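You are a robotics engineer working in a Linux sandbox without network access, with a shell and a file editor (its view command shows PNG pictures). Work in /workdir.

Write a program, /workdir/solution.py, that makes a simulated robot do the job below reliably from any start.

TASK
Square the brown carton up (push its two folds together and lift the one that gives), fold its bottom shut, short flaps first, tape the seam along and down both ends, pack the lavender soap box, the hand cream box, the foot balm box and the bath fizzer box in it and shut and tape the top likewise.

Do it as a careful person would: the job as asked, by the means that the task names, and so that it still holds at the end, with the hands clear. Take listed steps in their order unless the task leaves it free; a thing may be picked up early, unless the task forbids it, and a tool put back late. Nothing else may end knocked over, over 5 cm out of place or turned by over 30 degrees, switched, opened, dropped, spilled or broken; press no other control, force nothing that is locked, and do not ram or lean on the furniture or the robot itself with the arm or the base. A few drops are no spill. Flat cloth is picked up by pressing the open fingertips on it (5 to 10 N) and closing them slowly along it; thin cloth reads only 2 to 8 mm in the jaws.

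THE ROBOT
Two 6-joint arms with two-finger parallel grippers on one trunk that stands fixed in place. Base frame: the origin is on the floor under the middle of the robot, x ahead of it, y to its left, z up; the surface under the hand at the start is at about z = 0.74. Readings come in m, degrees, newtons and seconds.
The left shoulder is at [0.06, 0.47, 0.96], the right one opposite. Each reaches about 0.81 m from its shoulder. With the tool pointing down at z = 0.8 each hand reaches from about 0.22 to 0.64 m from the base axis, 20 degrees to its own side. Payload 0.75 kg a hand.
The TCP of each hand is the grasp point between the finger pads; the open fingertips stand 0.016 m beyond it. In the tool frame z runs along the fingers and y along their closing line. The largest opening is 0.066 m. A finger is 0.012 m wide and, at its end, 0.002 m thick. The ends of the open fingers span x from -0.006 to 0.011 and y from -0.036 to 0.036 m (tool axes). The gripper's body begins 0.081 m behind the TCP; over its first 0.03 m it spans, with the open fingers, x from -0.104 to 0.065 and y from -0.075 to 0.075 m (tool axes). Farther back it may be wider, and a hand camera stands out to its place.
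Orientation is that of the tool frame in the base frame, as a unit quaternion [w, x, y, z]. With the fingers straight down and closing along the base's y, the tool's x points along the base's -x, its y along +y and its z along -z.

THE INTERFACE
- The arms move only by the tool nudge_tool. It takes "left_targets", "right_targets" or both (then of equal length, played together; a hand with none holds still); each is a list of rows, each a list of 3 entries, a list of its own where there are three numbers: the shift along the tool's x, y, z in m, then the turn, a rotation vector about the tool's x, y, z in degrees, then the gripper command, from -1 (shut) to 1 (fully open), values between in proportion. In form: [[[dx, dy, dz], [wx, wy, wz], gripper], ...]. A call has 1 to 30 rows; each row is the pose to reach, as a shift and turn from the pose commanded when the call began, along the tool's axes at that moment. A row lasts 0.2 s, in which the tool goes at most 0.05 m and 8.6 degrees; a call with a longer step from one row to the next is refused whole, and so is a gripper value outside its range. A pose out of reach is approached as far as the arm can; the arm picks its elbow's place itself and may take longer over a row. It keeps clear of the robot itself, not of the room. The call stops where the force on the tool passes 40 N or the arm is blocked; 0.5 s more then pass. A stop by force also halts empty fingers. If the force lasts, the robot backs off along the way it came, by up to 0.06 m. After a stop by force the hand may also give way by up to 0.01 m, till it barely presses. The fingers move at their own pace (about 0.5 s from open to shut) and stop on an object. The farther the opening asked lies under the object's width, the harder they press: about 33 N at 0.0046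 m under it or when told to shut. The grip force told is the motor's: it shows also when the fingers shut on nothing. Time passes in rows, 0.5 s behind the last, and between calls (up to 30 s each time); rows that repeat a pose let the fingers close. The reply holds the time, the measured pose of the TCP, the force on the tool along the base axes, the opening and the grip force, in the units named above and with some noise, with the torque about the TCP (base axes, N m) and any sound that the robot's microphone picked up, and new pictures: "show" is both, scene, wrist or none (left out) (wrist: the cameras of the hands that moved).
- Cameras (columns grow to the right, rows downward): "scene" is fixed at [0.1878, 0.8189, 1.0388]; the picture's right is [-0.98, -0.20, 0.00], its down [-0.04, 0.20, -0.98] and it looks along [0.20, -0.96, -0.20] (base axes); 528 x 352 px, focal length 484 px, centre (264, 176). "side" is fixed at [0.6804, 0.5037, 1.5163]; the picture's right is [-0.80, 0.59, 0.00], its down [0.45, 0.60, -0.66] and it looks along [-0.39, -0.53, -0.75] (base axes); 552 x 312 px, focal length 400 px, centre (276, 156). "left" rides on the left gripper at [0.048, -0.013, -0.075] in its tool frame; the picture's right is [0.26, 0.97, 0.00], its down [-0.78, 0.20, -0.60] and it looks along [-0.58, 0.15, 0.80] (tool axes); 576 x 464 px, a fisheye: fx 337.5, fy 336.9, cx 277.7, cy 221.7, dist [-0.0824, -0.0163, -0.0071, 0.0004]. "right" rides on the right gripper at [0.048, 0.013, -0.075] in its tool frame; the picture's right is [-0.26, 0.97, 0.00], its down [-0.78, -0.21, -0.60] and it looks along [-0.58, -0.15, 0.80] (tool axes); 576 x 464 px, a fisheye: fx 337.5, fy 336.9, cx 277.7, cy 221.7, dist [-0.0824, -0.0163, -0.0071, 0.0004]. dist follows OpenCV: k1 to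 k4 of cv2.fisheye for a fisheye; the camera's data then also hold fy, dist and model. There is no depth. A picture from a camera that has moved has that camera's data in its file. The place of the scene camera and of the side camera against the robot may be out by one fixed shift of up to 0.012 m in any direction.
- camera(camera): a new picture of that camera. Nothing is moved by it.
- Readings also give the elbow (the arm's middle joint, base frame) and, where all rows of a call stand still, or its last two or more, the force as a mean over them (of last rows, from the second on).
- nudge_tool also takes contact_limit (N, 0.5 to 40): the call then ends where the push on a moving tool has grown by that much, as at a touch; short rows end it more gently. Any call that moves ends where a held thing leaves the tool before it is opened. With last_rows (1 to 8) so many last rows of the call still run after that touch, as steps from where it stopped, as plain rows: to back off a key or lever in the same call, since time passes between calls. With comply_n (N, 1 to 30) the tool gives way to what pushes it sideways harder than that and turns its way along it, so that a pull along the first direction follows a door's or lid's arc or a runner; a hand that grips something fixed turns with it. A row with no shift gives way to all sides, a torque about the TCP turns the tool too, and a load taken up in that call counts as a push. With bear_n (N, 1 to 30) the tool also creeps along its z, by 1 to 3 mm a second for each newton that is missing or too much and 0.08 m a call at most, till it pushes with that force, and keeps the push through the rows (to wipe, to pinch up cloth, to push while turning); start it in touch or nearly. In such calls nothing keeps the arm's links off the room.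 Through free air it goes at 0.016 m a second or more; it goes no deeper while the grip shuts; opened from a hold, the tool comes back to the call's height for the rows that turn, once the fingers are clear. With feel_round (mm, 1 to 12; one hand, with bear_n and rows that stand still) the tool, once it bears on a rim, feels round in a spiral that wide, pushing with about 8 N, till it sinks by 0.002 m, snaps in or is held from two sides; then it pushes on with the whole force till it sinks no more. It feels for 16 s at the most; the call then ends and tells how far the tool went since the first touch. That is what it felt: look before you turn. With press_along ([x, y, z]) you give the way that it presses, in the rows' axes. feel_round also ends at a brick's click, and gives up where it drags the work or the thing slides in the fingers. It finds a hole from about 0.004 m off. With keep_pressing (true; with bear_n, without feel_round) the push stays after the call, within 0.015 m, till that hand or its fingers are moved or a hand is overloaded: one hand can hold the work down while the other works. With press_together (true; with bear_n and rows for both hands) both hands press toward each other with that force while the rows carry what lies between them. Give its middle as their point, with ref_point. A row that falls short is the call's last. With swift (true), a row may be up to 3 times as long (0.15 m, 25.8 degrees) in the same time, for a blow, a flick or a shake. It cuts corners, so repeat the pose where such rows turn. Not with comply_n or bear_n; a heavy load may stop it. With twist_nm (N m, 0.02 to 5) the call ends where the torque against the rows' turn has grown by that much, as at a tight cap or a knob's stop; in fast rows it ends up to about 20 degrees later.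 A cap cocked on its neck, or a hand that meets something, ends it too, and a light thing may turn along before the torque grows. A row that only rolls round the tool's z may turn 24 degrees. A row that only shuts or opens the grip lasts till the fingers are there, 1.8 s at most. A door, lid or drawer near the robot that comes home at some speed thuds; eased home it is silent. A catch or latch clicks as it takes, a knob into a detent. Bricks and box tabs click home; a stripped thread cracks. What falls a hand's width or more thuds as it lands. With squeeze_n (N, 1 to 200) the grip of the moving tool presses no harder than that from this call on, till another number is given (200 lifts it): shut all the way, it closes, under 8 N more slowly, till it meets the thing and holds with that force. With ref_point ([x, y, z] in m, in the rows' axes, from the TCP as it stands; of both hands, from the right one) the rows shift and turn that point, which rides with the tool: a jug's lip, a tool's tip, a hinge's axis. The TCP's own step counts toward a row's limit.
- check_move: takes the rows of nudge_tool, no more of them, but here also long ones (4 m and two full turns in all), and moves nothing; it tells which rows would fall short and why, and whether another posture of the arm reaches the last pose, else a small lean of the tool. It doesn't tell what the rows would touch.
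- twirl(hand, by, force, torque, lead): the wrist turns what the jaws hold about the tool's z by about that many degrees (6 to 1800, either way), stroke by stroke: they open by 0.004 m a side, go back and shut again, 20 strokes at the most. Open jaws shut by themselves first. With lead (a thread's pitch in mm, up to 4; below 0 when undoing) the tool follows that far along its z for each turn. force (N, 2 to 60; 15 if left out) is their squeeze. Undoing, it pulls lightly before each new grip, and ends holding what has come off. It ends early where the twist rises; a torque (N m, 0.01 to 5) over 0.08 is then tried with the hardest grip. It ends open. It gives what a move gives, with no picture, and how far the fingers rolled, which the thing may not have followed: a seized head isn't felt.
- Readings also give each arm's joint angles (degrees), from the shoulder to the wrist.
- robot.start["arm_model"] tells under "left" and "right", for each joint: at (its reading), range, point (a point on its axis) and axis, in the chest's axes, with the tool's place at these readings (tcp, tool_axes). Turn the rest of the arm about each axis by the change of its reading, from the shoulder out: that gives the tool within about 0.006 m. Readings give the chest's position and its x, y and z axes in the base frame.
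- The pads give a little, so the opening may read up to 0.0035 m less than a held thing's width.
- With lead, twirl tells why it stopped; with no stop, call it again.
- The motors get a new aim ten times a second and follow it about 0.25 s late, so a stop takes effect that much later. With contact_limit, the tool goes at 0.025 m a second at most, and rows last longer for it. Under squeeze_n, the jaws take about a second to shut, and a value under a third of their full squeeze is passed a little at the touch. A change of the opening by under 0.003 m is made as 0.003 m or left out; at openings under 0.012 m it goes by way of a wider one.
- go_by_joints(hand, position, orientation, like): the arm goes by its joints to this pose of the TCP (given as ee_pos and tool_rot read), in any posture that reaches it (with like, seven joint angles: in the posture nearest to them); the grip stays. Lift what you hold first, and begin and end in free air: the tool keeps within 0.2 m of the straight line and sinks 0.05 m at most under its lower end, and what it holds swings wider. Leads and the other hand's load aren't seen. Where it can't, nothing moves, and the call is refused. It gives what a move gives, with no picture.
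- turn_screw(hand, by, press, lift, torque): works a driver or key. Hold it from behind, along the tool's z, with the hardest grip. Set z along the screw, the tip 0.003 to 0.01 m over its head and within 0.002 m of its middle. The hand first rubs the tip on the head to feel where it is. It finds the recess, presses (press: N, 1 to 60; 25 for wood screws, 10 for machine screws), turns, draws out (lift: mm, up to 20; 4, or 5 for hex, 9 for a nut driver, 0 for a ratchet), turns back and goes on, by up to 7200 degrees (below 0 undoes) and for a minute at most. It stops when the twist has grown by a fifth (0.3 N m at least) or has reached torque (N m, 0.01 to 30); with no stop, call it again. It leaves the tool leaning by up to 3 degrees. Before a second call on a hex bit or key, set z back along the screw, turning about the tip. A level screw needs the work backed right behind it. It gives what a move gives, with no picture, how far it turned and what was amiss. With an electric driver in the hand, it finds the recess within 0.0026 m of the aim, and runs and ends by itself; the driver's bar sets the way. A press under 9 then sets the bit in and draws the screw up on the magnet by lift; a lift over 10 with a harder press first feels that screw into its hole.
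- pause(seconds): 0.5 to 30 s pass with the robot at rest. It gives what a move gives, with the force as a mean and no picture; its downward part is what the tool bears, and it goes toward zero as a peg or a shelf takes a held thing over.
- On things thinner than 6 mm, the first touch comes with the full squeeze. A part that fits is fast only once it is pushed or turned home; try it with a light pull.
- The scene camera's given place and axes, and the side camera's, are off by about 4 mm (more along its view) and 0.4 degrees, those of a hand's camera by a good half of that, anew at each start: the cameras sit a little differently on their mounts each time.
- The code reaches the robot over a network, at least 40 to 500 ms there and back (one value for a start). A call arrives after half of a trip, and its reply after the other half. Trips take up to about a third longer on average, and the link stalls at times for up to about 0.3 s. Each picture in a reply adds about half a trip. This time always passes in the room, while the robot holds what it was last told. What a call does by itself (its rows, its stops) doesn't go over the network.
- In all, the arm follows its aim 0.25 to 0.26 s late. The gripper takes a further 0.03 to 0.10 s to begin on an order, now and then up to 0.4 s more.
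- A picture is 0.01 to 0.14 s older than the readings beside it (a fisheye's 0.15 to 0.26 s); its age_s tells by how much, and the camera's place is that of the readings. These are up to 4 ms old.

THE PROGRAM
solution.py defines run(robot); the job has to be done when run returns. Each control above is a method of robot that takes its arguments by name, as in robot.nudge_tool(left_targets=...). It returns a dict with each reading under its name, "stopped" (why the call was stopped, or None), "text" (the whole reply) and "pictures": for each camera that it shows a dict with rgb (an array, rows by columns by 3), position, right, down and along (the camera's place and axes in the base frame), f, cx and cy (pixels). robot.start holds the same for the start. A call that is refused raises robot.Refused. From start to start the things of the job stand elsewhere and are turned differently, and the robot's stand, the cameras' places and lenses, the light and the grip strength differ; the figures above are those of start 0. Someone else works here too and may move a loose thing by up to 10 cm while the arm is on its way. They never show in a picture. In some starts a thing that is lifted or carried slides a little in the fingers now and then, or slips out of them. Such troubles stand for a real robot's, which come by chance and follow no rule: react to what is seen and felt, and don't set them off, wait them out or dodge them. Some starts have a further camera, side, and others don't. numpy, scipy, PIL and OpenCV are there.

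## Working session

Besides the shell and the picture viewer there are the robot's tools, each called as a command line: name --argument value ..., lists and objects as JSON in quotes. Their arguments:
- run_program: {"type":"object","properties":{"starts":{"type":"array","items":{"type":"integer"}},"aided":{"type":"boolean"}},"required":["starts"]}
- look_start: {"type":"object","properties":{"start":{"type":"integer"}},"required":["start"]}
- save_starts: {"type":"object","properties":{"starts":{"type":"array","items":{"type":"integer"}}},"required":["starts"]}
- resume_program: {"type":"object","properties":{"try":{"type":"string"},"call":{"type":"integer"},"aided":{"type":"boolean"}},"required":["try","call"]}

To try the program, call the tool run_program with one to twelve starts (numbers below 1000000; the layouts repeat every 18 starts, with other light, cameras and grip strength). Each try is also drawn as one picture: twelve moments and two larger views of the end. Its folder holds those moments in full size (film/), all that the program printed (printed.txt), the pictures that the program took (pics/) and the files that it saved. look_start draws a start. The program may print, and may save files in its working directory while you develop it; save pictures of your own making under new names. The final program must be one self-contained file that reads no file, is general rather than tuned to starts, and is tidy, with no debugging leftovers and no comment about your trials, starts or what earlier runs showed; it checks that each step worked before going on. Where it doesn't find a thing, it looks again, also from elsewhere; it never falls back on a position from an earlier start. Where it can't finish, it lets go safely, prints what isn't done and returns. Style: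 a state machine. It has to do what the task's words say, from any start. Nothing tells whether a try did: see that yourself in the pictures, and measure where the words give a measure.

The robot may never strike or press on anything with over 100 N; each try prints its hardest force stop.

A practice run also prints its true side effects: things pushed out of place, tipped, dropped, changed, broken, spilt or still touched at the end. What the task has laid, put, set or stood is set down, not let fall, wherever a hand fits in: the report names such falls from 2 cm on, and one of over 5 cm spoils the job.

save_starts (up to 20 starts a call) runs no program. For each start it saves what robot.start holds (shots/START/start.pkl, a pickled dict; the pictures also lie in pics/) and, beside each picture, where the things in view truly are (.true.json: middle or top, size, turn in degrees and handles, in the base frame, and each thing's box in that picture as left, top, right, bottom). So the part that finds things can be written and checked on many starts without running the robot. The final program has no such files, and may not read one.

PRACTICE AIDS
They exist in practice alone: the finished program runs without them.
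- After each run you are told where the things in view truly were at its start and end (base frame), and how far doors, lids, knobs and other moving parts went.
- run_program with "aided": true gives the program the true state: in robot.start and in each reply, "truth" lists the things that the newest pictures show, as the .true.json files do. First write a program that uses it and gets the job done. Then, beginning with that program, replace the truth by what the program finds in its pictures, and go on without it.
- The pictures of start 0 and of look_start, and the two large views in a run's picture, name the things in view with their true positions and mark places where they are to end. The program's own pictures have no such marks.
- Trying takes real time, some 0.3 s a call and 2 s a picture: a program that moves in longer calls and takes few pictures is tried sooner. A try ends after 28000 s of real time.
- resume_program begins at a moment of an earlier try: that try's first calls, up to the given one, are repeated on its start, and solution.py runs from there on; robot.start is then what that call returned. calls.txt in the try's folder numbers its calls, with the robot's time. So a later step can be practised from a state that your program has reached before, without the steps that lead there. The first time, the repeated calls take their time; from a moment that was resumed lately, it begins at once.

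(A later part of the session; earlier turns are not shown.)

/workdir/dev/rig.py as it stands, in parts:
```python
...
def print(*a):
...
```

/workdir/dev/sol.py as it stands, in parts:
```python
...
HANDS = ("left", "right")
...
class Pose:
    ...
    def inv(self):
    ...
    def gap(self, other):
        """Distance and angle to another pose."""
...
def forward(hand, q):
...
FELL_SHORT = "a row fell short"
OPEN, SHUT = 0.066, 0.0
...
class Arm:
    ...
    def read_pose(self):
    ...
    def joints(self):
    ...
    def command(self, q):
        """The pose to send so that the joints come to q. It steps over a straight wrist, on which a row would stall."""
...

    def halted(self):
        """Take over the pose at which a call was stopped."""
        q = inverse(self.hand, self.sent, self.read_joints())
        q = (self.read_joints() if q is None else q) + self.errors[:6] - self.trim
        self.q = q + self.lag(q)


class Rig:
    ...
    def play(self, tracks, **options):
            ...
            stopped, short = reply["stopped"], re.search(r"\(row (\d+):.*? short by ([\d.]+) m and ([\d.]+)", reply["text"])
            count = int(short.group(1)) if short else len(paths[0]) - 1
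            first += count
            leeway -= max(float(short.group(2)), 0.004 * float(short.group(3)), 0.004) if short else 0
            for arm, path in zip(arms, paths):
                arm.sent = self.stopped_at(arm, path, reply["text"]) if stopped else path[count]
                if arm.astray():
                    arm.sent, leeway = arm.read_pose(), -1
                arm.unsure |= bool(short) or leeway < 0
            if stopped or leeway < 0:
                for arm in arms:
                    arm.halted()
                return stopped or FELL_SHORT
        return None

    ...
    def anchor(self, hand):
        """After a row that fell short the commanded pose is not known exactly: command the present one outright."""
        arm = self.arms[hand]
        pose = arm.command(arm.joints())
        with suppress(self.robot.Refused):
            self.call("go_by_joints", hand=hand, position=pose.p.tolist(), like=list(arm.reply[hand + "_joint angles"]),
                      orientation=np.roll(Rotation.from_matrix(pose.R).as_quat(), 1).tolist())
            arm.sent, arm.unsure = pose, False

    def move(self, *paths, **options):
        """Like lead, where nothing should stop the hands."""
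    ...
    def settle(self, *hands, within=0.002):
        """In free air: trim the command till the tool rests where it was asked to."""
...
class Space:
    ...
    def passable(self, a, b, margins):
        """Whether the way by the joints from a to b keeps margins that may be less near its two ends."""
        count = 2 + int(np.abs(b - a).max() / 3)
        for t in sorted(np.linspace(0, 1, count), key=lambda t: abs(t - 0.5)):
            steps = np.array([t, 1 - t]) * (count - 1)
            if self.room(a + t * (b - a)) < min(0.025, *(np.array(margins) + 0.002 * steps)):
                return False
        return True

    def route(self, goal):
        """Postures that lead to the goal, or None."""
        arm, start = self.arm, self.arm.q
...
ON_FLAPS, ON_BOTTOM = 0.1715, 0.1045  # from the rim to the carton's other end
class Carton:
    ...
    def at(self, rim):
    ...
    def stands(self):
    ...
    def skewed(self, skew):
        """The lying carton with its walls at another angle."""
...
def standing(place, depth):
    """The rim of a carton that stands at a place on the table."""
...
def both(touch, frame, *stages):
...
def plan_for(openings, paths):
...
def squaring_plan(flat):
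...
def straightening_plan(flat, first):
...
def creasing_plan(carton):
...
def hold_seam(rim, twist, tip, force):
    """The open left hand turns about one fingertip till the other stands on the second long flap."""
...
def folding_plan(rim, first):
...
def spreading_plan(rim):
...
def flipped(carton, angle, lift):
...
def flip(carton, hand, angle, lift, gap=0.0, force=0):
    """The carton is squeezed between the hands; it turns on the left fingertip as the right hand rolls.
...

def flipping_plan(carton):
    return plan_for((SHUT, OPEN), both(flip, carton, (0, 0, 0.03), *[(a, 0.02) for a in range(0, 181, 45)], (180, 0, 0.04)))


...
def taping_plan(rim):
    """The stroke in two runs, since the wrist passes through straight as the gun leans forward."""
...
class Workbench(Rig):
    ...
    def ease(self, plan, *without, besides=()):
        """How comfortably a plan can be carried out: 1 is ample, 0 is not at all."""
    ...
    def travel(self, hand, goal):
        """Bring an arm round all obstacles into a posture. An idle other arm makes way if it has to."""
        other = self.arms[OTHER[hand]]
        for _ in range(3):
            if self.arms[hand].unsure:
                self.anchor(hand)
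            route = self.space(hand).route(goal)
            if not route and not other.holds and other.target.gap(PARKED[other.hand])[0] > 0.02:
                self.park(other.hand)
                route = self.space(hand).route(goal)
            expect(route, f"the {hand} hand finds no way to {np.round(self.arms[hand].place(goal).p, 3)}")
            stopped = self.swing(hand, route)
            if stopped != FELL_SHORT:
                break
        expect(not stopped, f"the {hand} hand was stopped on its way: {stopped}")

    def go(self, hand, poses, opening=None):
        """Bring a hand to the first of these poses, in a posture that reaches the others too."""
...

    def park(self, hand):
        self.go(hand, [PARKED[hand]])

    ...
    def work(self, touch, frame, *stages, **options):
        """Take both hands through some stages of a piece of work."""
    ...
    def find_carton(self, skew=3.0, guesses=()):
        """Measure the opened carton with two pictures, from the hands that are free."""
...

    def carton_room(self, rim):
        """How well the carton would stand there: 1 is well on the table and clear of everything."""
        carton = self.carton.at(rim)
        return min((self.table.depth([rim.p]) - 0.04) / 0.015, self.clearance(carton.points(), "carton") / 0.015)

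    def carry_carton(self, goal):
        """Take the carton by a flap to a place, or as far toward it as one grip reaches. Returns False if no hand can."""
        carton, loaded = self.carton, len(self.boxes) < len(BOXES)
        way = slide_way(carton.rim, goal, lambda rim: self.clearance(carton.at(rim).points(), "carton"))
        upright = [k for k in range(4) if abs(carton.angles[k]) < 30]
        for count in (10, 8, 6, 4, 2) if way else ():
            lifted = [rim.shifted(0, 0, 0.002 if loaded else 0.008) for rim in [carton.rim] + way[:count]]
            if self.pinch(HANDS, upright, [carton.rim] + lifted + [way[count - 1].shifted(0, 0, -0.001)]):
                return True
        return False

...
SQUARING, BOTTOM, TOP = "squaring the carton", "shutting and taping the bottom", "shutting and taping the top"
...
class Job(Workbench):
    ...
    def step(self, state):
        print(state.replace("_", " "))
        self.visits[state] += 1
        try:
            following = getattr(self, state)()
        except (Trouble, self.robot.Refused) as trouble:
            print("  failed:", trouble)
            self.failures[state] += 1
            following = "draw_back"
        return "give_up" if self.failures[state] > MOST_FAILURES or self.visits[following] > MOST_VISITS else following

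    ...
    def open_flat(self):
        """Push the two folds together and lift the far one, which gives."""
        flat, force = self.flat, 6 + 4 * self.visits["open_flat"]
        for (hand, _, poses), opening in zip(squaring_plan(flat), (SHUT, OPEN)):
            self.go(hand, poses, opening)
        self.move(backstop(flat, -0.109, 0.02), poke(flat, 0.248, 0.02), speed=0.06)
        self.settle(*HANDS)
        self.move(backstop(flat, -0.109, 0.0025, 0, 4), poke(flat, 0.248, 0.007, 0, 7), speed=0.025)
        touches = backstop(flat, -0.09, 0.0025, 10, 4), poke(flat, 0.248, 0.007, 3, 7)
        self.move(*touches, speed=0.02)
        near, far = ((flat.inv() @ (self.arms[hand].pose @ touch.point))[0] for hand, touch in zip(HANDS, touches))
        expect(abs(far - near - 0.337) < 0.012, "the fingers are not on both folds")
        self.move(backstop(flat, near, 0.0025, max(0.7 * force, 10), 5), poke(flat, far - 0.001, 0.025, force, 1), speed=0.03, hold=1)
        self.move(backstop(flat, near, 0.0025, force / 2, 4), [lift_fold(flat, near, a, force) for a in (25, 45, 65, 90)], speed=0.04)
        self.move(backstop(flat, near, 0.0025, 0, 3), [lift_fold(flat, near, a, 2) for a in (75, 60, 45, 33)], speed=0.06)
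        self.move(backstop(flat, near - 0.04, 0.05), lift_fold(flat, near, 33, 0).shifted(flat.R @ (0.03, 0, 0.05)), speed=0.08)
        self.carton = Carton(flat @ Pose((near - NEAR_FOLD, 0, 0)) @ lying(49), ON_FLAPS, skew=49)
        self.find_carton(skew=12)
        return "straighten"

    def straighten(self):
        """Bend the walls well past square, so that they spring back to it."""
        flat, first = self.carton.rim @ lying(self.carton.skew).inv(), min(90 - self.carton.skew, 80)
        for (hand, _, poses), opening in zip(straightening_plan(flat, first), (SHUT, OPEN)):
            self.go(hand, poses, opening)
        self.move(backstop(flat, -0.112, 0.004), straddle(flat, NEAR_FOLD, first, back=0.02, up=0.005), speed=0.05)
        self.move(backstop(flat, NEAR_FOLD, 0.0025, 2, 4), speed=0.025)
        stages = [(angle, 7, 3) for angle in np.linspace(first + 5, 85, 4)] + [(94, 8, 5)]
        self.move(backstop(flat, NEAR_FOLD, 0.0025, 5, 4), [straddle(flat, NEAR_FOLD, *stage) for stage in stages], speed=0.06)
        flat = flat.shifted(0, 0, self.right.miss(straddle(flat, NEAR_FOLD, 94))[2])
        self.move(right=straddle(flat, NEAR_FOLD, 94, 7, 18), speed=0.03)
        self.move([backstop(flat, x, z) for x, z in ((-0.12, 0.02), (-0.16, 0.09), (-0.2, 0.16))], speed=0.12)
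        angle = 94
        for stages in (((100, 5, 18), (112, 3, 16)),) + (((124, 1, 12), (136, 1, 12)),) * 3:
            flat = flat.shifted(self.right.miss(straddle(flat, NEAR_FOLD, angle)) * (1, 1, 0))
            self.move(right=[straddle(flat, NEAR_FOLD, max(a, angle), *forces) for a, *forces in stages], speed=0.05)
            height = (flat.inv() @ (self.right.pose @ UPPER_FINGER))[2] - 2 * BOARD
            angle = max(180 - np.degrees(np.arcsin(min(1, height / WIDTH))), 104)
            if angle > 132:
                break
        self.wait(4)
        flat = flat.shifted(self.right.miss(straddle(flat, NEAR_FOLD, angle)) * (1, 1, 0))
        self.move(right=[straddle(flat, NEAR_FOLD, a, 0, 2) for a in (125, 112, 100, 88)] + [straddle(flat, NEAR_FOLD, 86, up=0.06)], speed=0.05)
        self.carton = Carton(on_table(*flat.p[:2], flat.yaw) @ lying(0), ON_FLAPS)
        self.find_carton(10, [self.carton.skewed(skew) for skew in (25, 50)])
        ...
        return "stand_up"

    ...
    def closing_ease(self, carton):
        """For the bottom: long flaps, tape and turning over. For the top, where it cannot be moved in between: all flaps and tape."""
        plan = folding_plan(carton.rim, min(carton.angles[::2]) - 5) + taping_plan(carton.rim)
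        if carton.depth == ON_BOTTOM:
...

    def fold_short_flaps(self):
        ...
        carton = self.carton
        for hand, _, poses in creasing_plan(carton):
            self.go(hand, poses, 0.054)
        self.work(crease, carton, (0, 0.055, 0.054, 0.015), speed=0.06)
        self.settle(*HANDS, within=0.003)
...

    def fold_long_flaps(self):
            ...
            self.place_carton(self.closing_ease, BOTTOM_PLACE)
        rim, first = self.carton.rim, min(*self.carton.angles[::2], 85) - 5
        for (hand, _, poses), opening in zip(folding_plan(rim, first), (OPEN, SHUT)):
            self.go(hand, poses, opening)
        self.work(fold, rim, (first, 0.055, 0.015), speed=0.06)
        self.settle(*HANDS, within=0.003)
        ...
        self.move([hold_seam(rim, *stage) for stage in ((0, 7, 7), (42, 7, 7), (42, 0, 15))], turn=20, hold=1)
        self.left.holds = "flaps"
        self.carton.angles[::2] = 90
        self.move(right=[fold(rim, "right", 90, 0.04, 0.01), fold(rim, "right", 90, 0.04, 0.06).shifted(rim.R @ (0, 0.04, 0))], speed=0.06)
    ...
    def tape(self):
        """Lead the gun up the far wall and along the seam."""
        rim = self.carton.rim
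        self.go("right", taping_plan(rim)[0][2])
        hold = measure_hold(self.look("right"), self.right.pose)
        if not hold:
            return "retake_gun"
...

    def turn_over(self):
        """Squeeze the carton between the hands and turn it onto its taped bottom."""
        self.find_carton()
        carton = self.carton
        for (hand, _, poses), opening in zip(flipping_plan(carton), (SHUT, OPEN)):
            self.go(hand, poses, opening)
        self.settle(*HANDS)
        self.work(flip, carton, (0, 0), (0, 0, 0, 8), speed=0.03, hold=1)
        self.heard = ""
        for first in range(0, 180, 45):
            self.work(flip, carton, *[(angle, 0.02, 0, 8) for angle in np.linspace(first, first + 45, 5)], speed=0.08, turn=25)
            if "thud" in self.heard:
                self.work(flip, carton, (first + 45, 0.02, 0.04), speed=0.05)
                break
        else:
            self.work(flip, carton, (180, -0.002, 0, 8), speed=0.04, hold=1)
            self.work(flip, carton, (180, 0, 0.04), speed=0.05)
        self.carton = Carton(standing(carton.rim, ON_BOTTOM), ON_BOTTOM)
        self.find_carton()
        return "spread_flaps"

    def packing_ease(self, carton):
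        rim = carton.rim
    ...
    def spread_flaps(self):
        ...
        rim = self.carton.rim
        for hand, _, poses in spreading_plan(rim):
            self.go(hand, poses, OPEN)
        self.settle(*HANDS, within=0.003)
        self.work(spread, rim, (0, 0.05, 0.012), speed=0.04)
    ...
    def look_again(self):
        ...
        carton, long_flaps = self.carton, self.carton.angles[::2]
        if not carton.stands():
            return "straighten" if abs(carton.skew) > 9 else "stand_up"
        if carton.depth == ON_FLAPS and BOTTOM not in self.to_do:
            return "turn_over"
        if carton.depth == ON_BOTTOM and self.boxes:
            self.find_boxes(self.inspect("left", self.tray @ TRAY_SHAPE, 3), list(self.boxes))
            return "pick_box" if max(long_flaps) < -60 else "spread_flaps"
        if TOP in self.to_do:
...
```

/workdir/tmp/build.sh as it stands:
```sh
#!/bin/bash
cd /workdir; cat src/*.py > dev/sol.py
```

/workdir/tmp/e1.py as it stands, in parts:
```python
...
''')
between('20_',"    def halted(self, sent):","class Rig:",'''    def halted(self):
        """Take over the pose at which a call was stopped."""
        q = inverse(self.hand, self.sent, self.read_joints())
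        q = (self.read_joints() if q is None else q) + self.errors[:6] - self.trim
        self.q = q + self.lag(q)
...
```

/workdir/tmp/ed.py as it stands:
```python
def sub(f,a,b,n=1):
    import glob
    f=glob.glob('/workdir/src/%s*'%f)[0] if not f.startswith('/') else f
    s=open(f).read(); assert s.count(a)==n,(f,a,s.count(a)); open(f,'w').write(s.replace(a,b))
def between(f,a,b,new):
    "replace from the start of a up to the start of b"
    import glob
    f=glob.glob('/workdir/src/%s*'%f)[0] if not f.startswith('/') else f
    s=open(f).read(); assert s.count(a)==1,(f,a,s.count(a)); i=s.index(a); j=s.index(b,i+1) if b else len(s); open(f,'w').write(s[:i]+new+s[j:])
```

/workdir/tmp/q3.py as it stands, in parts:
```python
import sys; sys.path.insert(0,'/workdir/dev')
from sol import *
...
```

```bash
cd /workdir && cat src/60_carton.py; grep -n "def flip" -B12 -A30 src/61_touches.py | sed -n 1,14p
```

```text
# ------------------------------------------------------ the squared carton
# Its frame, the rim, lies in the middle of the opening that is worked on: z points out of it, x along the length.
# Flaps 0 and 2 are the long ones, at +y and -y; 1 and 3 the short ones, at -x and +x. Their angles grow inward.

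BODY, FLOOR = vec(0.1035, 0.0735, 0.101), -0.0955
ON_FLAPS, ON_BOTTOM = 0.1715, 0.1045  # from the rim to the carton's other end


class Carton:
    def __init__(self, rim, depth, angles=(0, 0, 0, 0), skew=0.0):
        self.rim, self.depth, self.angles, self.skew = rim, depth, np.array(angles, float), skew

    def at(self, rim):
        return Carton(rim, self.depth, self.angles)

    def facing(self, yaw):
        """The same carton, its frame turned half round if that is nearer to a yaw."""
        if abs(wrap(self.rim.yaw - yaw)) <= 90:
            return self
        return Carton(self.rim @ Pose(R=rot_z(180)), self.depth, np.roll(self.angles, 2))

    def stands(self):
        return self.rim.R[2, 2] > 0.5

    def skewed(self, skew):
        """The lying carton with its walls at another angle."""
        return Carton(self.rim @ lying(self.skew).inv() @ lying(skew), self.depth, skew=skew)

    def mishaps(self, taped):
        """The other ways in which the carton may stand after a step that was left unfinished."""
        if not self.stands():
            return [self.skewed(skew) for skew in (0, 25, 50)] + [Carton(standing(self.rim, ON_FLAPS), ON_FLAPS)]
        if taped and self.depth == ON_FLAPS:
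            return [Carton(standing(self.rim, ON_BOTTOM), ON_BOTTOM)]
        return [Carton(self.rim, self.depth, (long, short) * 2) for long, short in ((-70, 0), (0, 0), (-60, 80), (0, 80), (45, 90), (90, 90))]

    def hinge(self, k):
        """A flap's frame in the rim's: x along its hinge, z toward its edge, y out of its outer face."""
        return Pose(R=rot_z(90 * k)) @ Pose((0, LENGTH / 2, -BOARD) if k % 2 else (0, WIDTH / 2, 0), rot_x(self.angles[k]))

    def pieces(self):
        """The long walls, the end walls and the flaps, each as a frame in the rim's and two corners."""
        return ([(Pose(), (-LENGTH / 2, -BODY[1], -self.depth), (LENGTH / 2, BODY[1], 0)),
                 (Pose(), (-BODY[0], -WIDTH / 2, BOARD - self.depth), (BODY[0], WIDTH / 2, -BOARD))]
                + [(self.hinge(k), (-half, 0, 0), (half, BOARD, FLAP)) for k, half in enumerate((0.097, 0.067) * 2)])

    def parts(self):
        c, s = cos_sin(self.skew)
        sheared = self.rim @ Pose((0, (c - 1) * BODY[1], 0), np.array([[1, s, 0], [0, c, 0], [0, 0, 1]]))
        return [sheared @ (frame @ corners_of(low, high)) for frame, low, high in self.pieces()]

    def points(self):
        return self.rim @ np.vstack([frame @ block_points(low, high, 0.04) for frame, low, high in self.pieces()])

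    def blocks(self):
        return [Block(self.rim @ frame, low, high) for frame, low, high in self.pieces()]

    def fit(self, views, skew=3.0):
        """The carton near this one that best fits the views, the share of its outline that does, and that outline's length."""
        def varied(x):
            return Carton(moved(self.rim, *x[:3]), self.depth, np.minimum(self.angles + x[4:], (91, 170) * 2), self.skew + x[3])

        spread = vec(0.015, 0.015, 6, skew, 10, 10, 10, 10)
        x, share, count = fit_outline(views, is_card, lambda x: varied(x).parts(), spread)
        return varied(x), share - 0.08 * np.maximum(np.abs(x / spread)[3:] - 2, 0).sum(), count

    def search(self, views, skew=3.0):
        """Like fit, for a carton that may stand anywhere near by: tried where it would show all over as card."""
        middle = self.rim @ vec(0, 0, -self.depth / 2)
        points = 0.95 * (self.points() - middle)
        shifts = np.array(list(product(np.arange(-0.156, 0.16, 0.012), np.arange(-0.156, 0.16, 0.012), [0])))
        images = [cv2.blur(view.evidence(is_card), (7, 7)) for view in views]
        places = []
        for turn in range(-90, 90, 10):
            grid = middle + shifts[:, None] + points @ rot_z(turn).T
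            scores = sum(view.sample(image, grid) for view, image in zip(views, images)).mean(1)
            places.append((scores.max(), Pose(middle + shifts[scores.argmax()], rot_z(turn)) @ Pose(-middle) @ self.rim))
        places.sort(key=lambda place: -place[0])
        fits = [Carton(rim, self.depth, self.angles, self.skew).fit(views, skew) for rim in [self.rim] + [rim for _, rim in places[:3]]]
        return max(fits, key=lambda fit: fit[1])

    def pinch(self, k, lean, roll, bend):
        """The tool pose, in the rim's frame, that holds a flap by its edge and bends it a little."""
        return self.hinge(k) @ Pose(R=rot_x(bend)) @ Pose((0, BOARD / 2, FLAP - 0.011), aim(0, lean, roll))


def lying(skew):
    """The bottom's rim in the frame of the flat carton, when that has been opened to within so much of square."""
    return Pose((BODY[1] * cos_sin(skew)[1], -BODY[2] / 2, BODY[1]), rot_x(90))


def standing(place, depth):
    """The rim of a carton that stands at a place on the table."""
    return Pose((*place.p[:2], TABLE + depth), rot_z(place.yaw))


def tumbled(carton, axle, R, lift):
    """The rim of a carton that is turned about a point of its own, which stays over its place, just off the table."""
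    rim = placed(axle, R, carton.rim @ axle)
    return rim.shifted(0, 0, TABLE + lift - np.vstack(carton.at(rim).parts())[:, 2].min())
146-    corner = BACK_CORNER + (0.012 * np.clip((angle - 90) / 30, 0, 1), 0, 0)
147-    at = vec(0, side * (WIDTH / 2 + radius * s), radius * c) - (0.001 + off) * normal
148-    return Touch(rim, corner, aim(-90 * side, 15, 180), at, force * normal)
149-
150-
151-def spreading_plan(rim):
152-    return plan_for((OPEN, OPEN), both(spread, rim, (0, 0.105, 0.012), (0,), (90,), (150,)))
153-
154-
155-FLIP_AXLE = vec(0, 0, -0.0425)
156-
157-
158:def flipped(carton, angle, lift):
159-    return tumbled(carton, FLIP_AXLE, carton.rim.R @ rot_y(-angle), lift)
```

```bash
cd /workdir && ls runs/079_start6 | head -30 | tr '\n' ' '; sed -n '/^38[4-9]\|^39[0-9]\|^40[0-1]/p' runs/079_start6/calls.txt | cut -c1-160; head -c 600 runs/079_start6/rec.txt; grep -n "def st\b" -A12 dev/lab.py; grep -n "rec.txt" -B8 -A6 dev/lab.py | head -50
```

```text
calls.txt f_183_left.png f_183_right.png f_206_left.png f_206_right.png f_225_left.png f_225_right.png f_253_left.png f_253_right.png f_266_left.png f_266_right.png f_284_right.png f_384_left.png f_384_right.png f_408_left.png f_408_right.png f_414_left.png f_414_right.png f_442_left.png f_442_right.png f_448_left.png f_448_right.png f_454_left.png f_454_right.png f_490_left.png f_490_right.png f_496_left.png f_496_right.png f_536_left.png f_536_right.png 384 777.6 s camera
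385 780.9 s nudge_tool
386 787.1 s nudge_tool
387 789.6 s nudge_tool
388 796.1 s nudge_tool
389 799.5 s nudge_tool
390 800.6 s nudge_tool
391 801.6 s nudge_tool
392 802.6 s nudge_tool
393 805.2 s nudge_tool
394 808.7 s nudge_tool
395 811.9 s nudge_tool
396 815.2 s nudge_tool
397 818.5 s nudge_tool
398 819.9 s nudge_tool
399 821.7 s nudge_tool
400 823.2 s nudge_tool
401 829.9 s nudge_tool
1 0 -40.519 6.891 81.342 0.065 92.574 -40.287 -47.25 12.571 72.009 -14.952 108.277 -50.589 -4.4 3.9 -3.2 -0.08 -0.13 0.05 -1.0 1.0 -1.0 -1.0 1.0 -1.0 0.0 0.0 0.0 0.0 0.0 0.0 -47.067 12.76 71.77 -15.334 108.753 -50.325 0.0
1 1 60.447 14.804 67.905 0.058 98.115 60.111 42.78 6.821 79.21 14.274 107.696 45.496 5.4 5.2 2.8 0.05 -0.16 -0.04 -1.0 -1.0 1.0 1.0 1.0 -1.0 0.0 0.0 0.0 0.0 0.0 0.0 43.112 6.892 79.801 14.201 107.666 45.73 0.0
2 0 -47.147 13.103 71.441 -15.684 108.853 -50.525 -47.217 12.727 71.702 -15.315 108.761 -50.484 -3.3 4.2 -3.3 -0.09 -0.15 0.03 -1.0 1.0 -1.0 -1.0 1.0 -1.0 0.0 0.0 0.0 061:def st(job,tag=''):
62-    log('#%d t=%.1f %s'%(job.robot.n,job.robot.last['time'],tag),*['%s e%s %.1f° F%s w%.1f'%(h[0],np.round((a.pose.p-a.target.p)*1e3,1),a.pose.gap(a.target)[1],np.round(a.force,1),a.width*1e3) for h,a in job.arms.items()])
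63-def pic(job,cam,name=None):
64-    p=job.robot.camera(camera=cam)['pictures'][cam]
65-    Image.fromarray(p['rgb']).save('v_%03d_%s.png'%(job.robot.n,name or cam)); return p
66-def carton(job,cams=('side',),tag=''):
67-    fr=set(); tap=job.robot
68-    for c in cams: pic(job,c,c+('_'+tag if tag else '')); fr|=tap.fresh
69-    t=tap.truth; c=t.get('brown carton',{})
70-    log('   carton#%d'%tap.n,tag,'' if 'brown carton' in fr else 'STALE',c.get('centre'),c.get('yaw'),c.get('tilt'),' '.join('%s=%d'%(''.join(w[0] for w in n.split()[2:]),t[n]['now']) for n in sorted(fr) if 'now' in t[n]))
71-def keep(view,name):
72-    Image.fromarray(view.rgb).save('v_%s.png'%name); pickle.dump(view,open('v_%s.pkl'%name,'wb'))
73-def true_flat(job):
19-        f=getattr(s._r,name)
20-        def g(**kw):
21-            s.n+=1
22-            try: r=f(**kw)
23-            except s.Refused as e:
24-                log('   REFUSED',s.n,name,e); raise
25-            s.take(r)
26-            if name!='camera' and getattr(s,'job',None) and not r.get('stopped'):
27:                with open('rec.txt','a') as f_:
28-                    for h,a in s.job.arms.items():
29-                        old=a.reply; a.reply=r; qr=a.read_joints(); a.reply=old; qs=inverse(h,a.sent,qr)
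30-                        if qs is not None: builtins.print(s.n,int(h=='right'),*np.round(np.r_[qs,qr,r[h+'_ft_force'],r[h+'_ft_torque'],a.drift,a.trim,a.q-a.errors[:6],name=='pause'],3),file=f_)
31-            if name!='camera':
32-                extra=[l for l in r['text'].split('\n') if l.strip() and not l.startswith(('time','left_','right_','chest','left joints allow','right joints allow','stops so far'))]
33-                if extra and s.verbose: log('   !',s.n,' | '.join(extra)[:330])
```

```bash
cd /workdir && cat > tmp/rc.py <<'E'
"""rc.py run start a b : read TCP, command error and force per call"""
import sys; sys.path.insert(0,'/workdir/dev')
from sol import *
R=np.loadtxt('/workdir/runs/%s_start%s/rec.txt'%tuple(sys.argv[1:3])); a,b=map(int,sys.argv[3:5])
for n in range(a,b+1):
    s='%d'%n
    for r in R[R[:,0]==n]:
        h=HANDS[int(r[1])]
        if len(sys.argv)>5 and h[0] not in sys.argv[5]: continue
        P,S=forward(h,r[8:14]),forward(h,r[2:8])
        s+='  %s %s e%s F%s q5=%d'%(h[0],np.round(1e3*P.p).astype(int),np.round(1e3*(P.p-S.p)).astype(int),np.round(r[14:17]).astype(int),r[12])
    if len(s)>5: print(re.sub(r'\s+',' ',s).replace('[ ','['))
E
python3 tmp/rc.py 079 6 389 399; python3 tmp/rc.py 079 2 355 375 | sed -n 1,22p
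```

```text
389 l [373 40 908] e[7 -15 39] F[-1 -1 1] q5=-41 r [340 -203 869] e[-25 -64 -174] F[-1 -1 2] q5=-94
390 l [367 48 882] e[1 -7 14] F[0 -1 2] q5=-41 r [340 -202 871] e[-1 1 0] F[-3 -1 2] q5=-94
391 l [367 52 877] e[7 -15 35] F[1 0 2] q5=-41 r [340 -202 871] e[-2 0 -4] F[-2 0 2] q5=-94
392 l [368 54 874] e[8 -17 38] F[-1 1 2] q5=-41 r [341 -202 871] e[-1 0 -4] F[-1 0 1] q5=-94
393 l [379 18 891] e[18 -54 55] F[1 11 -1] q5=-39 r [345 -176 869] e[3 26 -6] F[-4 -14 3] q5=-93
394 l [381 18 965] e[30 6 101] F[2 9 -1] q5=-39 r [343 -175 921] e[5 -12 48] F[1 -10 -6] q5=-83
395 l [387 18 910] e[35 9 -30] F[1 12 2] q5=-39 r [342 -177 860] e[8 -11 -71] F[-4 -12 1] q5=-83
396 l [379 11 917] e[28 0 48] F[-1 10 4] q5=-39 r [342 -175 863] e[7 -11 -4] F[-3 -9 0] q5=-78
397 l [387 11 866] e[36 0 -7] F[-1 12 7] q5=-40 r [335 -168 816] e[-1 -4 -54] F[-6 -9 5] q5=-76
398 l [387 9 842] e[35 -1 20] F[0 9 6] q5=-41 r [337 -168 794] e[0 -6 -26] F[-5 -8 1] q5=-70
399 l [375 45 832] e[23 36 32] F[4 -4 -4] q5=-44 r [336 -209 793] e[-3 -50 -8] F[2 1 -3] q5=-73
356 l [292 425 1057] e[-2 0 -2] F[2 0 0] q5=90 r [197 -32 969] e[1 -1 2] F[0 0 1] q5=111
357 l [333 82 1024] e[39 -342 -35] F[-4 4 -2] q5=67 r [196 -32 969] e[1 -1 2] F[0 0 1] q5=111
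358 l [333 82 1024] e[-1 3 0] F[-4 4 -1] q5=67 r [196 -32 969] e[1 -1 1] F[0 -1 2] q5=111
360 l [334 81 1024] e[0 3 1] F[-2 2 -1] q5=67 r [386 -170 989] e[191 -139 22] F[4 6 0] q5=76
361 l [334 81 1025] e[0 2 1] F[-2 3 0] q5=67 r [386 -169 988] e[0 0 -6] F[4 5 1] q5=75
363 l [335 80 1025] e[1 2 2] F[0 -1 0] q5=67 r [385 -170 988] e[-1 0 -6] F[4 5 0] q5=75
364 l [410 29 874] e[75 -49 -150] F[0 -1 2] q5=54 r [385 -170 989] e[-1 0 -6] F[3 4 0] q5=75
365 l [409 30 872] e[-1 0 4] F[0 0 2] q5=54 r [392 -205 1066] e[6 -35 71] F[5 2 -1] q5=-69
366 l [409 30 871] e[-1 0 4] F[0 0 1] q5=54 r [381 -212 871] e[-10 -6 -198] F[-2 -1 2] q5=-91
367 l [405 -2 876] e[-4 -32 8] F[-2 11 1] q5=52 r [387 -183 871] e[6 29 2] F[-4 -9 2] q5=-89
368 l [404 -1 926] e[21 19 48] F[2 6 -3] q5=54 r [389 -184 923] e[10 -12 53] F[2 -7 -4] q5=-79
369 l [408 -1 871] e[25 18 -70] F[2 8 2] q5=52 r [384 -182 865] e[7 -9 -64] F[-5 -9 3] q5=-79
370 l [406 -1 870] e[25 18 3] F[2 9 2] q5=52 r [385 -182 864] e[8 -10 0] F[-4 -10 3] q5=-76
371 l [405 0 818] e[24 18 -50] F[-3 12 3] q5=51 r [386 -181 816] e[8 -8 -49] F[-5 -8 3] q5=-73
372 l [406 -2 798] e[23 18 -21] F[-2 11 3] q5=51 r [388 -181 795] e[8 -9 -19] F[-2 -8 -4] q5=-65
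373 l [410 37 797] e[27 57 0] F[5 -3 -5] q5=54 r [379 -218 798] e[-5 -49 -6] F[3 0 -5] q5=-69
374 l [409 38 797] e[-3 -1 -10] F[-2 2 0] q5=54 r [379 -218 798] e[1 2 -5] F[3 0 -5] q5=-69
375 l [425 135 1019] e[13 96 213] F[4 -3 0] q5=44 r [379 -218 798] e[1 2 -4] F[2 1 -4] q5=-69
```

```bash
cd /workdir && cat > tmp/rd.py <<'E'
"""rd.py run starts.. : pauses at which the tool rests far from what was sent"""
import sys,glob; sys.path.insert(0,'/workdir/dev')
from sol import *
for k in sys.argv[2:]:
    R=np.loadtxt('/workdir/runs/%s_start%s/rec.txt'%(sys.argv[1],k)); out=[]
    for r in R[R[:,-1]==1]:
        h=HANDS[int(r[1])]; P,S=forward(h,r[8:14]),forward(h,r[2:8]); d,a=P.gap(S)
        if (d>.02 or a>3.5) and np.abs(r[14:17]).max()<8: out.append('%d%s:%d/%.0f'%(r[0],h[0],1e3*d,a))
    print(k,' '.join(out)[:400])
E
python3 tmp/rd.py 079 1 2 3 4 6 7 8 9 10 11; python3 tmp/rc.py 079 6 376 390 l
```

```text
1 289l:44/5 296l:27/4 299l:28/4 304l:29/4 306l:23/5 309l:24/5 314l:25/5 316l:18/4 319l:20/4 333l:54/6 336l:53/6 339l:53/6 342l:53/6 345l:53/6 348l:53/6 355l:53/6 357l:53/6 359l:53/6 404l:51/6 437l:44/5 454l:35/5 456l:38/5 460l:38/5 465l:38/5 467l:21/5 470l:21/5 475l:22/5 483l:35/5 485l:38/6 488l:37/6 493l:35/5 495l:25/4 498l:27/4 503l:28/4 511l:38/6 513l:40/6 516l:39/6 521l:37/5 523l:27/4 526l:28/4 
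2 587l:22/2
3 569l:21/2
4 295r:21/3 297r:20/3 343l:42/6 359l:34/5 359r:32/4 361l:24/5 361r:31/4 365l:26/5 370l:29/5 372l:25/5 375l:26/5 380l:27/5 388l:37/6 390l:43/5 393l:39/6 398l:39/6
6 368l:10/5 373l:10/5 378l:10/5 380l:31/4 383l:31/4 403l:39/4 407l:38/4 410l:37/4 413l:38/4 418l:38/4 428l:8/5 436l:8/5 438l:34/4 441l:34/4 444l:22/3 447l:23/3 450l:34/4 453l:34/4 456l:11/5 459l:21/5 462l:21/4 467l:21/4 476l:7/4 484l:7/4 486l:30/4 489l:30/4 492l:34/4 495l:33/4 498l:17/4 501l:12/4 504l:18/4 509l:18/4 521l:6/4 529l:5/4 531l:25/3 535l:25/3 538l:20/2 541l:20/2 550l:11/4 553l:12/4 556l:1
7 275r:24/3 277r:23/3 332l:40/5 346l:32/6 346r:21/3 348l:22/6 348r:20/3 352l:22/6 357l:22/6 359l:30/6 362l:30/6 367l:30/6 375l:30/5 377l:37/6 380l:36/6 385l:34/6 387l:23/5 390l:24/5 395l:25/5 403l:32/6 405l:21/5 408l:21/5 413l:22/6 415l:25/6 418l:25/6 423l:25/6 431l:24/6 433l:19/5 436l:19/5 441l:20/6 443l:27/6 446l:27/6 451l:27/6 456l:16/7 459l:12/6 473l:16/6 476l:16/6
8 364r:23/5 623r:23/3 625r:22/3 765r:20/3 796l:45/5 812l:31/4 812r:26/4 814l:22/3 814r:25/4 818l:22/4 824r:20/3 827l:34/5 827r:20/3 830l:33/5 830r:13/4 835l:31/4 837l:15/4 840l:15/4 843l:25/4 846l:26/4 849l:19/4 852l:19/4 857l:19/4 865l:15/4 865r:22/2 867l:18/4 867r:22/2 870l:18/4 870r:21/2 873l:18/4 873r:21/2 876l:18/4 879l:24/5 882l:24/5 887l:25/5 889l:27/5 889r:20/2 892l:26/5 895l:25/4 898l:25/4 
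9 
10 804l:36/6 812l:45/7 814l:31/6 818l:30/6 823l:28/6 825l:21/5 828l:21/5 933l:36/6 935l:32/6 939l:31/6 944l:29/6 946l:26/5 949l:26/5 958l:38/7 961l:37/7 979r:35/4 1056r:28/5 1070l:22/5 1073l:18/5
11 371r:22/5 518l:27/3 522l:25/3 527l:21/2 529l:23/3 532l:23/3 644l:21/2 703l:45/6 716l:32/5 718l:21/4 722l:21/4 727l:21/4 729l:29/5 732l:29/5 747l:46/6 750l:46/6 753l:46/6 756l:46/6 759l:46/6 762l:46/6 765l:46/6 771l:46/6 779l:31/5 781l:28/6 785l:28/6 790l:29/6 792l:35/6 795l:36/6 813l:52/7 816l:51/6 819l:51/6 822l:49/6 830l:48/6 832l:48/6 834l:47/6 878l:51/7 913l:49/7 913r:8/5 928l:21/7 931l:23/7 9
378 l [288 414 1069] e[-7 -3 7] F[1 -1 0] q5=93
379 l [274 65 1081] e[-20 -352 20] F[-2 3 -2] q5=81
380 l [274 64 1081] e[1 1 32] F[0 2 0] q5=81
382 l [274 64 1081] e[1 0 32] F[-1 1 0] q5=81
383 l [274 64 1081] e[1 0 32] F[-2 2 0] q5=81
385 l [274 64 1082] e[1 0 32] F[-2 4 -1] q5=80
386 l [488 61 960] e[215 -2 -89] F[0 -1 2] q5=-11
387 l [375 40 911] e[-106 -28 -8] F[0 0 2] q5=-41
388 l [373 40 908] e[7 -15 40] F[-1 0 0] q5=-41
389 l [373 40 908] e[7 -15 39] F[-1 -1 1] q5=-41
390 l [367 48 882] e[1 -7 14] F[0 -1 2] q5=-41
```

```bash
cd /workdir && python3 - <<'E'
import sys; sys.path.insert(0,'/workdir/dev')
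from sol import *
for k,stop in ((6,360),(1,289),(4,339),(10,800)):
    R=np.loadtxt('/workdir/runs/079_start%d/rec.txt'%k); L=R[R[:,1]==0]
    def PS(r): return forward('left',r[8:14]),forward('left',r[2:8])
    P,S=PS(L[L[:,0]<stop][-1]); D=P@S.inv()
    print(k,'before',np.round(P.gap(S),3),'F',L[L[:,0]<stop][-1][14:17],'after',L[L[:,0]>stop][0][[0,14,15,16]],np.round(1e3*(PS(L[L[:,0]>stop][0])[0].p-P.p)))
    for r in L[(L[:,0]>stop+6)&(L[:,-1]==1)][:5]:
        P,S=PS(r); print('   ',int(r[0]),'plain %.3f %.1f'%P.gap(S),' if reset %.3f %.1f'%P.gap(D@S))
E
grep -h "stopped in row" runs/079_start*/log.txt | grep "^ *!" | sed 's/.*stopped in row [0-9]*//; s/[0-9]\+ N/N/' | sort | uniq -c | sort -rn | cut -c1-260
```

```text
6 before [0.038 3.993] F [-0.6 -0.7 23.2] after [ 3.61e+02  1.00e-01 -3.00e-01  1.10e+00] [-0. -1.  0.]
    368 plain 0.010 4.9  if reset 0.002 1.1
    373 plain 0.010 5.0  if reset 0.002 1.1
    378 plain 0.010 5.0  if reset 0.002 1.1
    380 plain 0.032 3.9  if reset 0.004 0.4
    383 plain 0.032 3.9  if reset 0.004 0.4
1 before [0.041 5.11 ] F [ 1.3  0.4 20.5] after [290.    2.6  -6.   -1. ] [ 4.  5. 59.]
    296 plain 0.028 4.1  if reset 0.012 1.0
    299 plain 0.029 4.2  if reset 0.011 1.0
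    304 plain 0.030 4.2  if reset 0.010 0.9
    306 plain 0.024 4.8  if reset 0.005 0.4
    309 plain 0.024 4.8  if reset 0.004 0.4
4 before [0.042 5.519] F [ 3.8 -1.5 22.1] after [343.    2.1  -2.2   2.5] [ 0. -0.  1.]
    359 plain 0.034 5.3  if reset 0.007 0.5
    361 plain 0.024 5.5  if reset 0.012 1.3
    365 plain 0.026 5.4  if reset 0.010 1.0
    370 plain 0.030 5.3  if reset 0.006 0.7
    372 plain 0.025 5.1  if reset 0.008 0.9
10 before [0.001 0.676] F [-2.4  3.1  0.4] after [ 8.04e+02  6.00e-01 -2.00e-01  1.60e+00] [-14.   4. -32.]
    812 plain 0.046 7.4  if reset 0.045 7.2
    814 plain 0.031 6.1  if reset 0.033 6.0
    818 plain 0.031 6.0  if reset 0.032 6.0
    823 plain 0.029 6.0  if reset 0.030 5.9
    825 plain 0.022 5.3  if reset 0.024 5.2
      7  (right hand): the force on the tool passed its limit at N (the readings are from after the stop); the commanded pose is now the measured one
      7  (right hand): the force on the tool changed by as much as was asked; the commanded pose now lies on the row's line, as far along as the tool got
      4  (right hand): the arm was blocked; the commanded pose is now the measured one
      1  (right hand): the held thing left the tool; the commanded pose is now the measured one
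      1  (right hand): the force on the tool passed its limit at N (the readings are from after the stop) (hand on the other arm); the commanded pose is now the measured one
      1  (left hand): the held thing left the tool; the commanded pose is now the measured one
      1  (left hand): the force on the tool passed its limit at N (the readings are from after the stop); the commanded pose is now the measured one
```

```bash
cd /workdir/tmp && cat > p1.py <<'E'
from ed import *
sub('20','''            if stopped or leeway < 0:
                for arm in arms:
                    arm.halted()
                return stopped or FELL_SHORT
''','''            if stopped or leeway < 0:
                for arm in self.arms.values() if stopped else arms:
                    arm.halted(arm.sent if arm in arms else arm.read_pose())
                return stopped or FELL_SHORT
''')
sub('20','''    def halted(self):
        """Take over the pose at which a call was stopped."""
''','''    def halted(self, sent):
        """Take over the pose at which a call was stopped. A stop also lets an idle arm go slack."""
        self.sent, self.unsure = sent, True
''')
sub('20','''                arm.unsure |= bool(short) or leeway < 0
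''','''                arm.unsure |= bool(short)
''')
sub('20','''        """After a row that fell short the commanded pose is not known exactly: command the present one outright."""
        arm = self.arms[hand]
        pose = arm.command(arm.joints())
''','''        """In free air: if the commanded pose is in doubt, as after a stop, command the present one outright."""
        arm = self.arms[hand]
        if not arm.unsure and np.all(np.array(arm.pose.gap(arm.target)) < (0.028, 3.5)):
            return
        pose = arm.command(arm.joints())
''')
sub('70','''            if self.arms[hand].unsure:
                self.anchor(hand)
''','''            self.anchor(hand)
''')
sub('80','min(*self.carton.angles[::2], 85) - 5','min(*self.carton.angles[::2], 50) - 5')
sub('80','folding_plan(carton.rim, min(carton.angles[::2]) - 5)','folding_plan(carton.rim, min(*carton.angles[::2], 50) - 5)')
sub('80','''        self.left.holds = "flaps"
''','''        self.left.holds, self.left.source = "flaps", hold_seam(rim, 42, 0, 15)
''')
sub('80','''        rim = self.carton.rim
        self.go("right", taping_plan(rim)[0][2])
''','''        rim = self.carton.rim
        self.move(self.left.source, speed=0.05)
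        self.go("right", taping_plan(rim)[0][2])
''')
# flip from its end
sub('61','''def flipping_plan(carton):
    return plan_for((SHUT, OPEN), both(flip, carton, (0, 0, 0.03), *[(a, 0.02) for a in range(0, 181, 45)], (180, 0, 0.04)))
''','''def flipping_plan(carton, first=0):
    return plan_for((SHUT, OPEN), both(flip, carton, (first, 0, 0.03), *[(a, 0.02) for a in range(first, 181, 45)], (180, 0, 0.04)))


def carrying_plan(carton, rims):
    """Squeezed as for turning over, the carton is led through some rims."""
    stages = ([(rims[0], 0, 0.03, 0), (rims[0], 0, 0, 0), (rims[0], 0, 0, 8)] + [(rim, 0.004, 0, 8) for rim in rims]
              + [(rims[-1], 0, 0, 8), (rims[-1], 0, 0.04, 0)])
    return plan_for((SHUT, OPEN), [[flip(carton.at(rim), hand, 0, *stage) for rim, *stage in stages] for hand in HANDS])
''')
between('80','    def turn_over(self):','    def packing_ease','''    def turn_over(self):
        """Squeeze the carton between the hands and turn it onto its taped bottom, also from where it stands on its end."""
        self.find_carton()
        first = 0 if self.carton.stands() else 90
        carton = Carton(flipped(self.carton, -first, 0), ON_FLAPS, [90] * 4)
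        self.take_up(flipping_plan(carton, first), (SHUT, OPEN))
        self.settle(*HANDS)
        self.work(flip, carton, (first, 0), (first, 0, 0, 8), speed=0.03, hold=1)
        self.heard = ""
        for last in range(first + 45, 181, 45):
            self.work(flip, carton, *[(angle, 0.02, 0, 8) for angle in np.linspace(last - 45, last, 5)], speed=0.08, turn=25)
            if "thud" in self.heard:
                self.work(flip, carton, (last, 0.02, 0.04), speed=0.05)
                break
        else:
            self.work(flip, carton, (180, -0.002, 0, 8), speed=0.04, hold=1)
            self.work(flip, carton, (180, 0, 0.04), speed=0.05)
        self.carton, *others = carton.turnings()
        self.find_carton(guesses=others)
        return "spread_flaps" if self.carton.depth == ON_BOTTOM else "turn_over"

''')
sub('60','''        if not self.stands():
            return [self.skewed(skew) for skew in (0, 25, 50)] + [Carton(standing(self.rim, ON_FLAPS), ON_FLAPS)]
        if taped and self.depth == ON_FLAPS:
            return [Carton(standing(self.rim, ON_BOTTOM), ON_BOTTOM)]
''','''        if taped and self.depth == ON_FLAPS:
            return self.at(flipped(self, 0 if self.stands() else -90, 0)).turnings()
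        if not self.stands():
            return [self.skewed(skew) for skew in (0, 25, 50)] + [Carton(standing(self.rim, ON_FLAPS), ON_FLAPS)]
''')
sub('60','''    def mishaps(self, taped):''','''    def turnings(self):
        """How the carton with its taped bottom up may stand once it has been turned over, or part of the way."""
        return [Carton(standing(self.rim, ON_BOTTOM), ON_BOTTOM)] + [Carton(flipped(self, a, 0), ON_FLAPS, [90] * 4) for a in (90, 0)]

    def mishaps(self, taped):''')
sub('80','''        if not carton.stands():
            return "straighten" if abs(carton.skew) > 9 else "stand_up"
        if carton.depth == ON_FLAPS and BOTTOM not in self.to_do:
            return "turn_over"
''','''        if carton.depth == ON_FLAPS and BOTTOM not in self.to_do:
            return "turn_over"
        if not carton.stands():
            return "straighten" if abs(carton.skew) > 9 else "stand_up"
''')
sub('70','''    def park(self, hand):''','''    def take_up(self, plan, openings):
        """Bring both hands to where a plan begins."""
        for (hand, _, poses), opening in zip(plan, openings):
            self.go(hand, poses, opening)

    def park(self, hand):''')
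sub('80','''        for (hand, _, poses), opening in zip(squaring_plan(flat), (SHUT, OPEN)):
            self.go(hand, poses, opening)
''','''        self.take_up(squaring_plan(flat), (SHUT, OPEN))
''')
sub('80','''        for (hand, _, poses), opening in zip(straightening_plan(flat, first), (SHUT, OPEN)):
            self.go(hand, poses, opening)
''','''        self.take_up(straightening_plan(flat, first), (SHUT, OPEN))
''')
sub('80','''        for hand, _, poses in creasing_plan(carton):
            self.go(hand, poses, 0.054)
''','''        self.take_up(creasing_plan(carton), (0.054, 0.054))
''')
sub('80','''        for (hand, _, poses), opening in zip(folding_plan(rim, first), (OPEN, SHUT)):
            self.go(hand, poses, opening)
''','''        self.take_up(folding_plan(rim, first), (OPEN, SHUT))
''')
sub('80','''        for hand, _, poses in spreading_plan(rim):
            self.go(hand, poses, OPEN)
''','''        self.take_up(spreading_plan(rim), (OPEN, OPEN))
''')
sub('70','''    def carton_room(self, rim):''','''    def squeeze(self, rims):
        """Take the carton between the hands, lead it through some rims and let go. Returns False if they cannot."""
        plan = carrying_plan(self.carton, rims)
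        if min(self.carton.angles[::2]) < -20 or not self.ease(plan, "carton"):
            return False
        self.take_up(plan, (SHUT, OPEN))
        self.settle(*HANDS)
        for part, speed in ((slice(1, 3), 0.03), (slice(3, -1), 0.06), (slice(-1, None), 0.05)):
            self.move(*[poses[part] for _, _, poses in plan], speed=speed, turn=20, hold=1)
        self.carton = self.carton.at(rims[-1])
        return True

    def carton_room(self, rim):''')
sub('70','''        """Take the carton by a flap to a place, or as far toward it as one grip reaches. Returns False if no hand can."""''','''        """Take the carton to a place, or as far toward it as one grip reaches. Returns False if it cannot be taken."""''')
sub('70','''                return True
        return False

    def place_carton''','''                return True
        return bool(way) and max(self.carton.angles) > 45 and any(self.squeeze([carton.rim] + way[:count]) for count in (10, 6, 3))

    def place_carton''')
sub('80','''        except (Trouble, self.robot.Refused) as trouble:
            print("  failed:", trouble)''','''        except (Trouble, self.robot.Refused, ArithmeticError, LookupError, ValueError) as trouble:
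            print("  failed:", trouble)''')
E
python3 p1.py && cd .. && bash tmp/build.sh && grep -n "def plan_for" -A8 src/61_touches.py; grep -n "def moved" -A5 src/*.py;  grep -n "def slide_way" -A16 src/*.py; grep -n "halted" src/*.py dev/*.py | grep -v "dev/sol.py"; python3 dev/dry.py 053 1 2>&1 | tail -22
```

```text
15:def plan_for(openings, paths):
16-    return [(hand, hand_points(opening), path) for hand, opening, path in zip(HANDS, openings, paths)]
17-
18-
19-def foremost(R, direction):
20-    """The corner of a fingertip that meets a surface first."""
21-    return max((BACK_CORNER, FRONT_CORNER), key=lambda corner: (R @ corner) @ direction)
22-
23-
src/10_geometry.py:112:def moved(place, x, y, yaw):
src/10_geometry.py-113-    """A place shifted over the table and turned about itself."""
src/10_geometry.py-114-    return Pose(place.p + (x, y, 0), rot_z(yaw) @ place.R)
src/10_geometry.py-115-
src/10_geometry.py-116-
src/10_geometry.py-117-def bearing(v):
src/25_space.py:146:def slide_way(start, goal, room):
src/25_space.py-147-    """Places through which a thing can be slid from start to goal with room all round; None if there are none."""
src/25_space.py-148-    least = min(0.012, room(start) - 0.004, room(goal) - 0.004)
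src/25_space.py-149-    for spread in np.linspace(0, 0.07, 150):
src/25_space.py-150-        stops = [start, moved(start.toward(goal, RANDOM.uniform(0, 1) ** 2), *RANDOM.normal(0, spread, 2), 0), goal]
src/25_space.py-151-        way = [a.toward(b, t) for a, b in zip(stops, stops[1:]) for t in np.linspace(0, 1, 6)[1:]]
src/25_space.py-152-        if all(room(place) > least for place in way):
src/25_space.py-153-            return way
src/25_space.py-154-    return None
src/20_motion.py:116:    def halted(self, sent):
src/20_motion.py:178:                    arm.halted(arm.sent if arm in arms else arm.read_pose())
dev/sol_old.py:254:    def halted(self, sent):
dev/sol_old.py:306:                    self.arms[hand].halted(self.stopped_at(self.arms[hand], sent[hand], reply["text"]))
dev/sol_old.py:386:            arm.halted(arm.read_pose())
    carry [ 0.395 -0.08   0.845] 167 -> [ 0.32  -0.003  0.845] -172 goal [ 0.32  -0.003  0.845] -172
  spread_flaps cpu 3 robot 62 
  pick_box cpu 0 robot 29 
  set_box cpu 0 robot 22 
  pick_box cpu 0 robot 28 
  set_box cpu 1 robot 25 
  pick_box cpu 0 robot 24 
  set_box cpu 0 robot 22 
  pick_box cpu 0 robot 24 
  set_box cpu 0 robot 29 
    pinched to [ 0.395 -0.098  0.844] 153
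    carry [ 0.32  -0.003  0.845] -172 -> [ 0.395 -0.098  0.845] 153 goal [ 0.395 -0.098  0.845] 153
  fold_short_flaps cpu 20 robot 59 
  fold_long_flaps cpu 0 robot 27 0.7573910368172538
  fetch_gun cpu 0 robot 29 
  tape cpu 1 robot 84 
  tape_end cpu 0 robot 2 
  return_gun cpu 0 robot 17 
  clear_carton cpu 0 robot 7 
    slide ['left'] [0.42  0.339 0.74 ] 118 -> [0.422 0.29  0.74 ] 118 True
  return_tray cpu 0 robot 30 
  finish cpu 0 robot 10 
```

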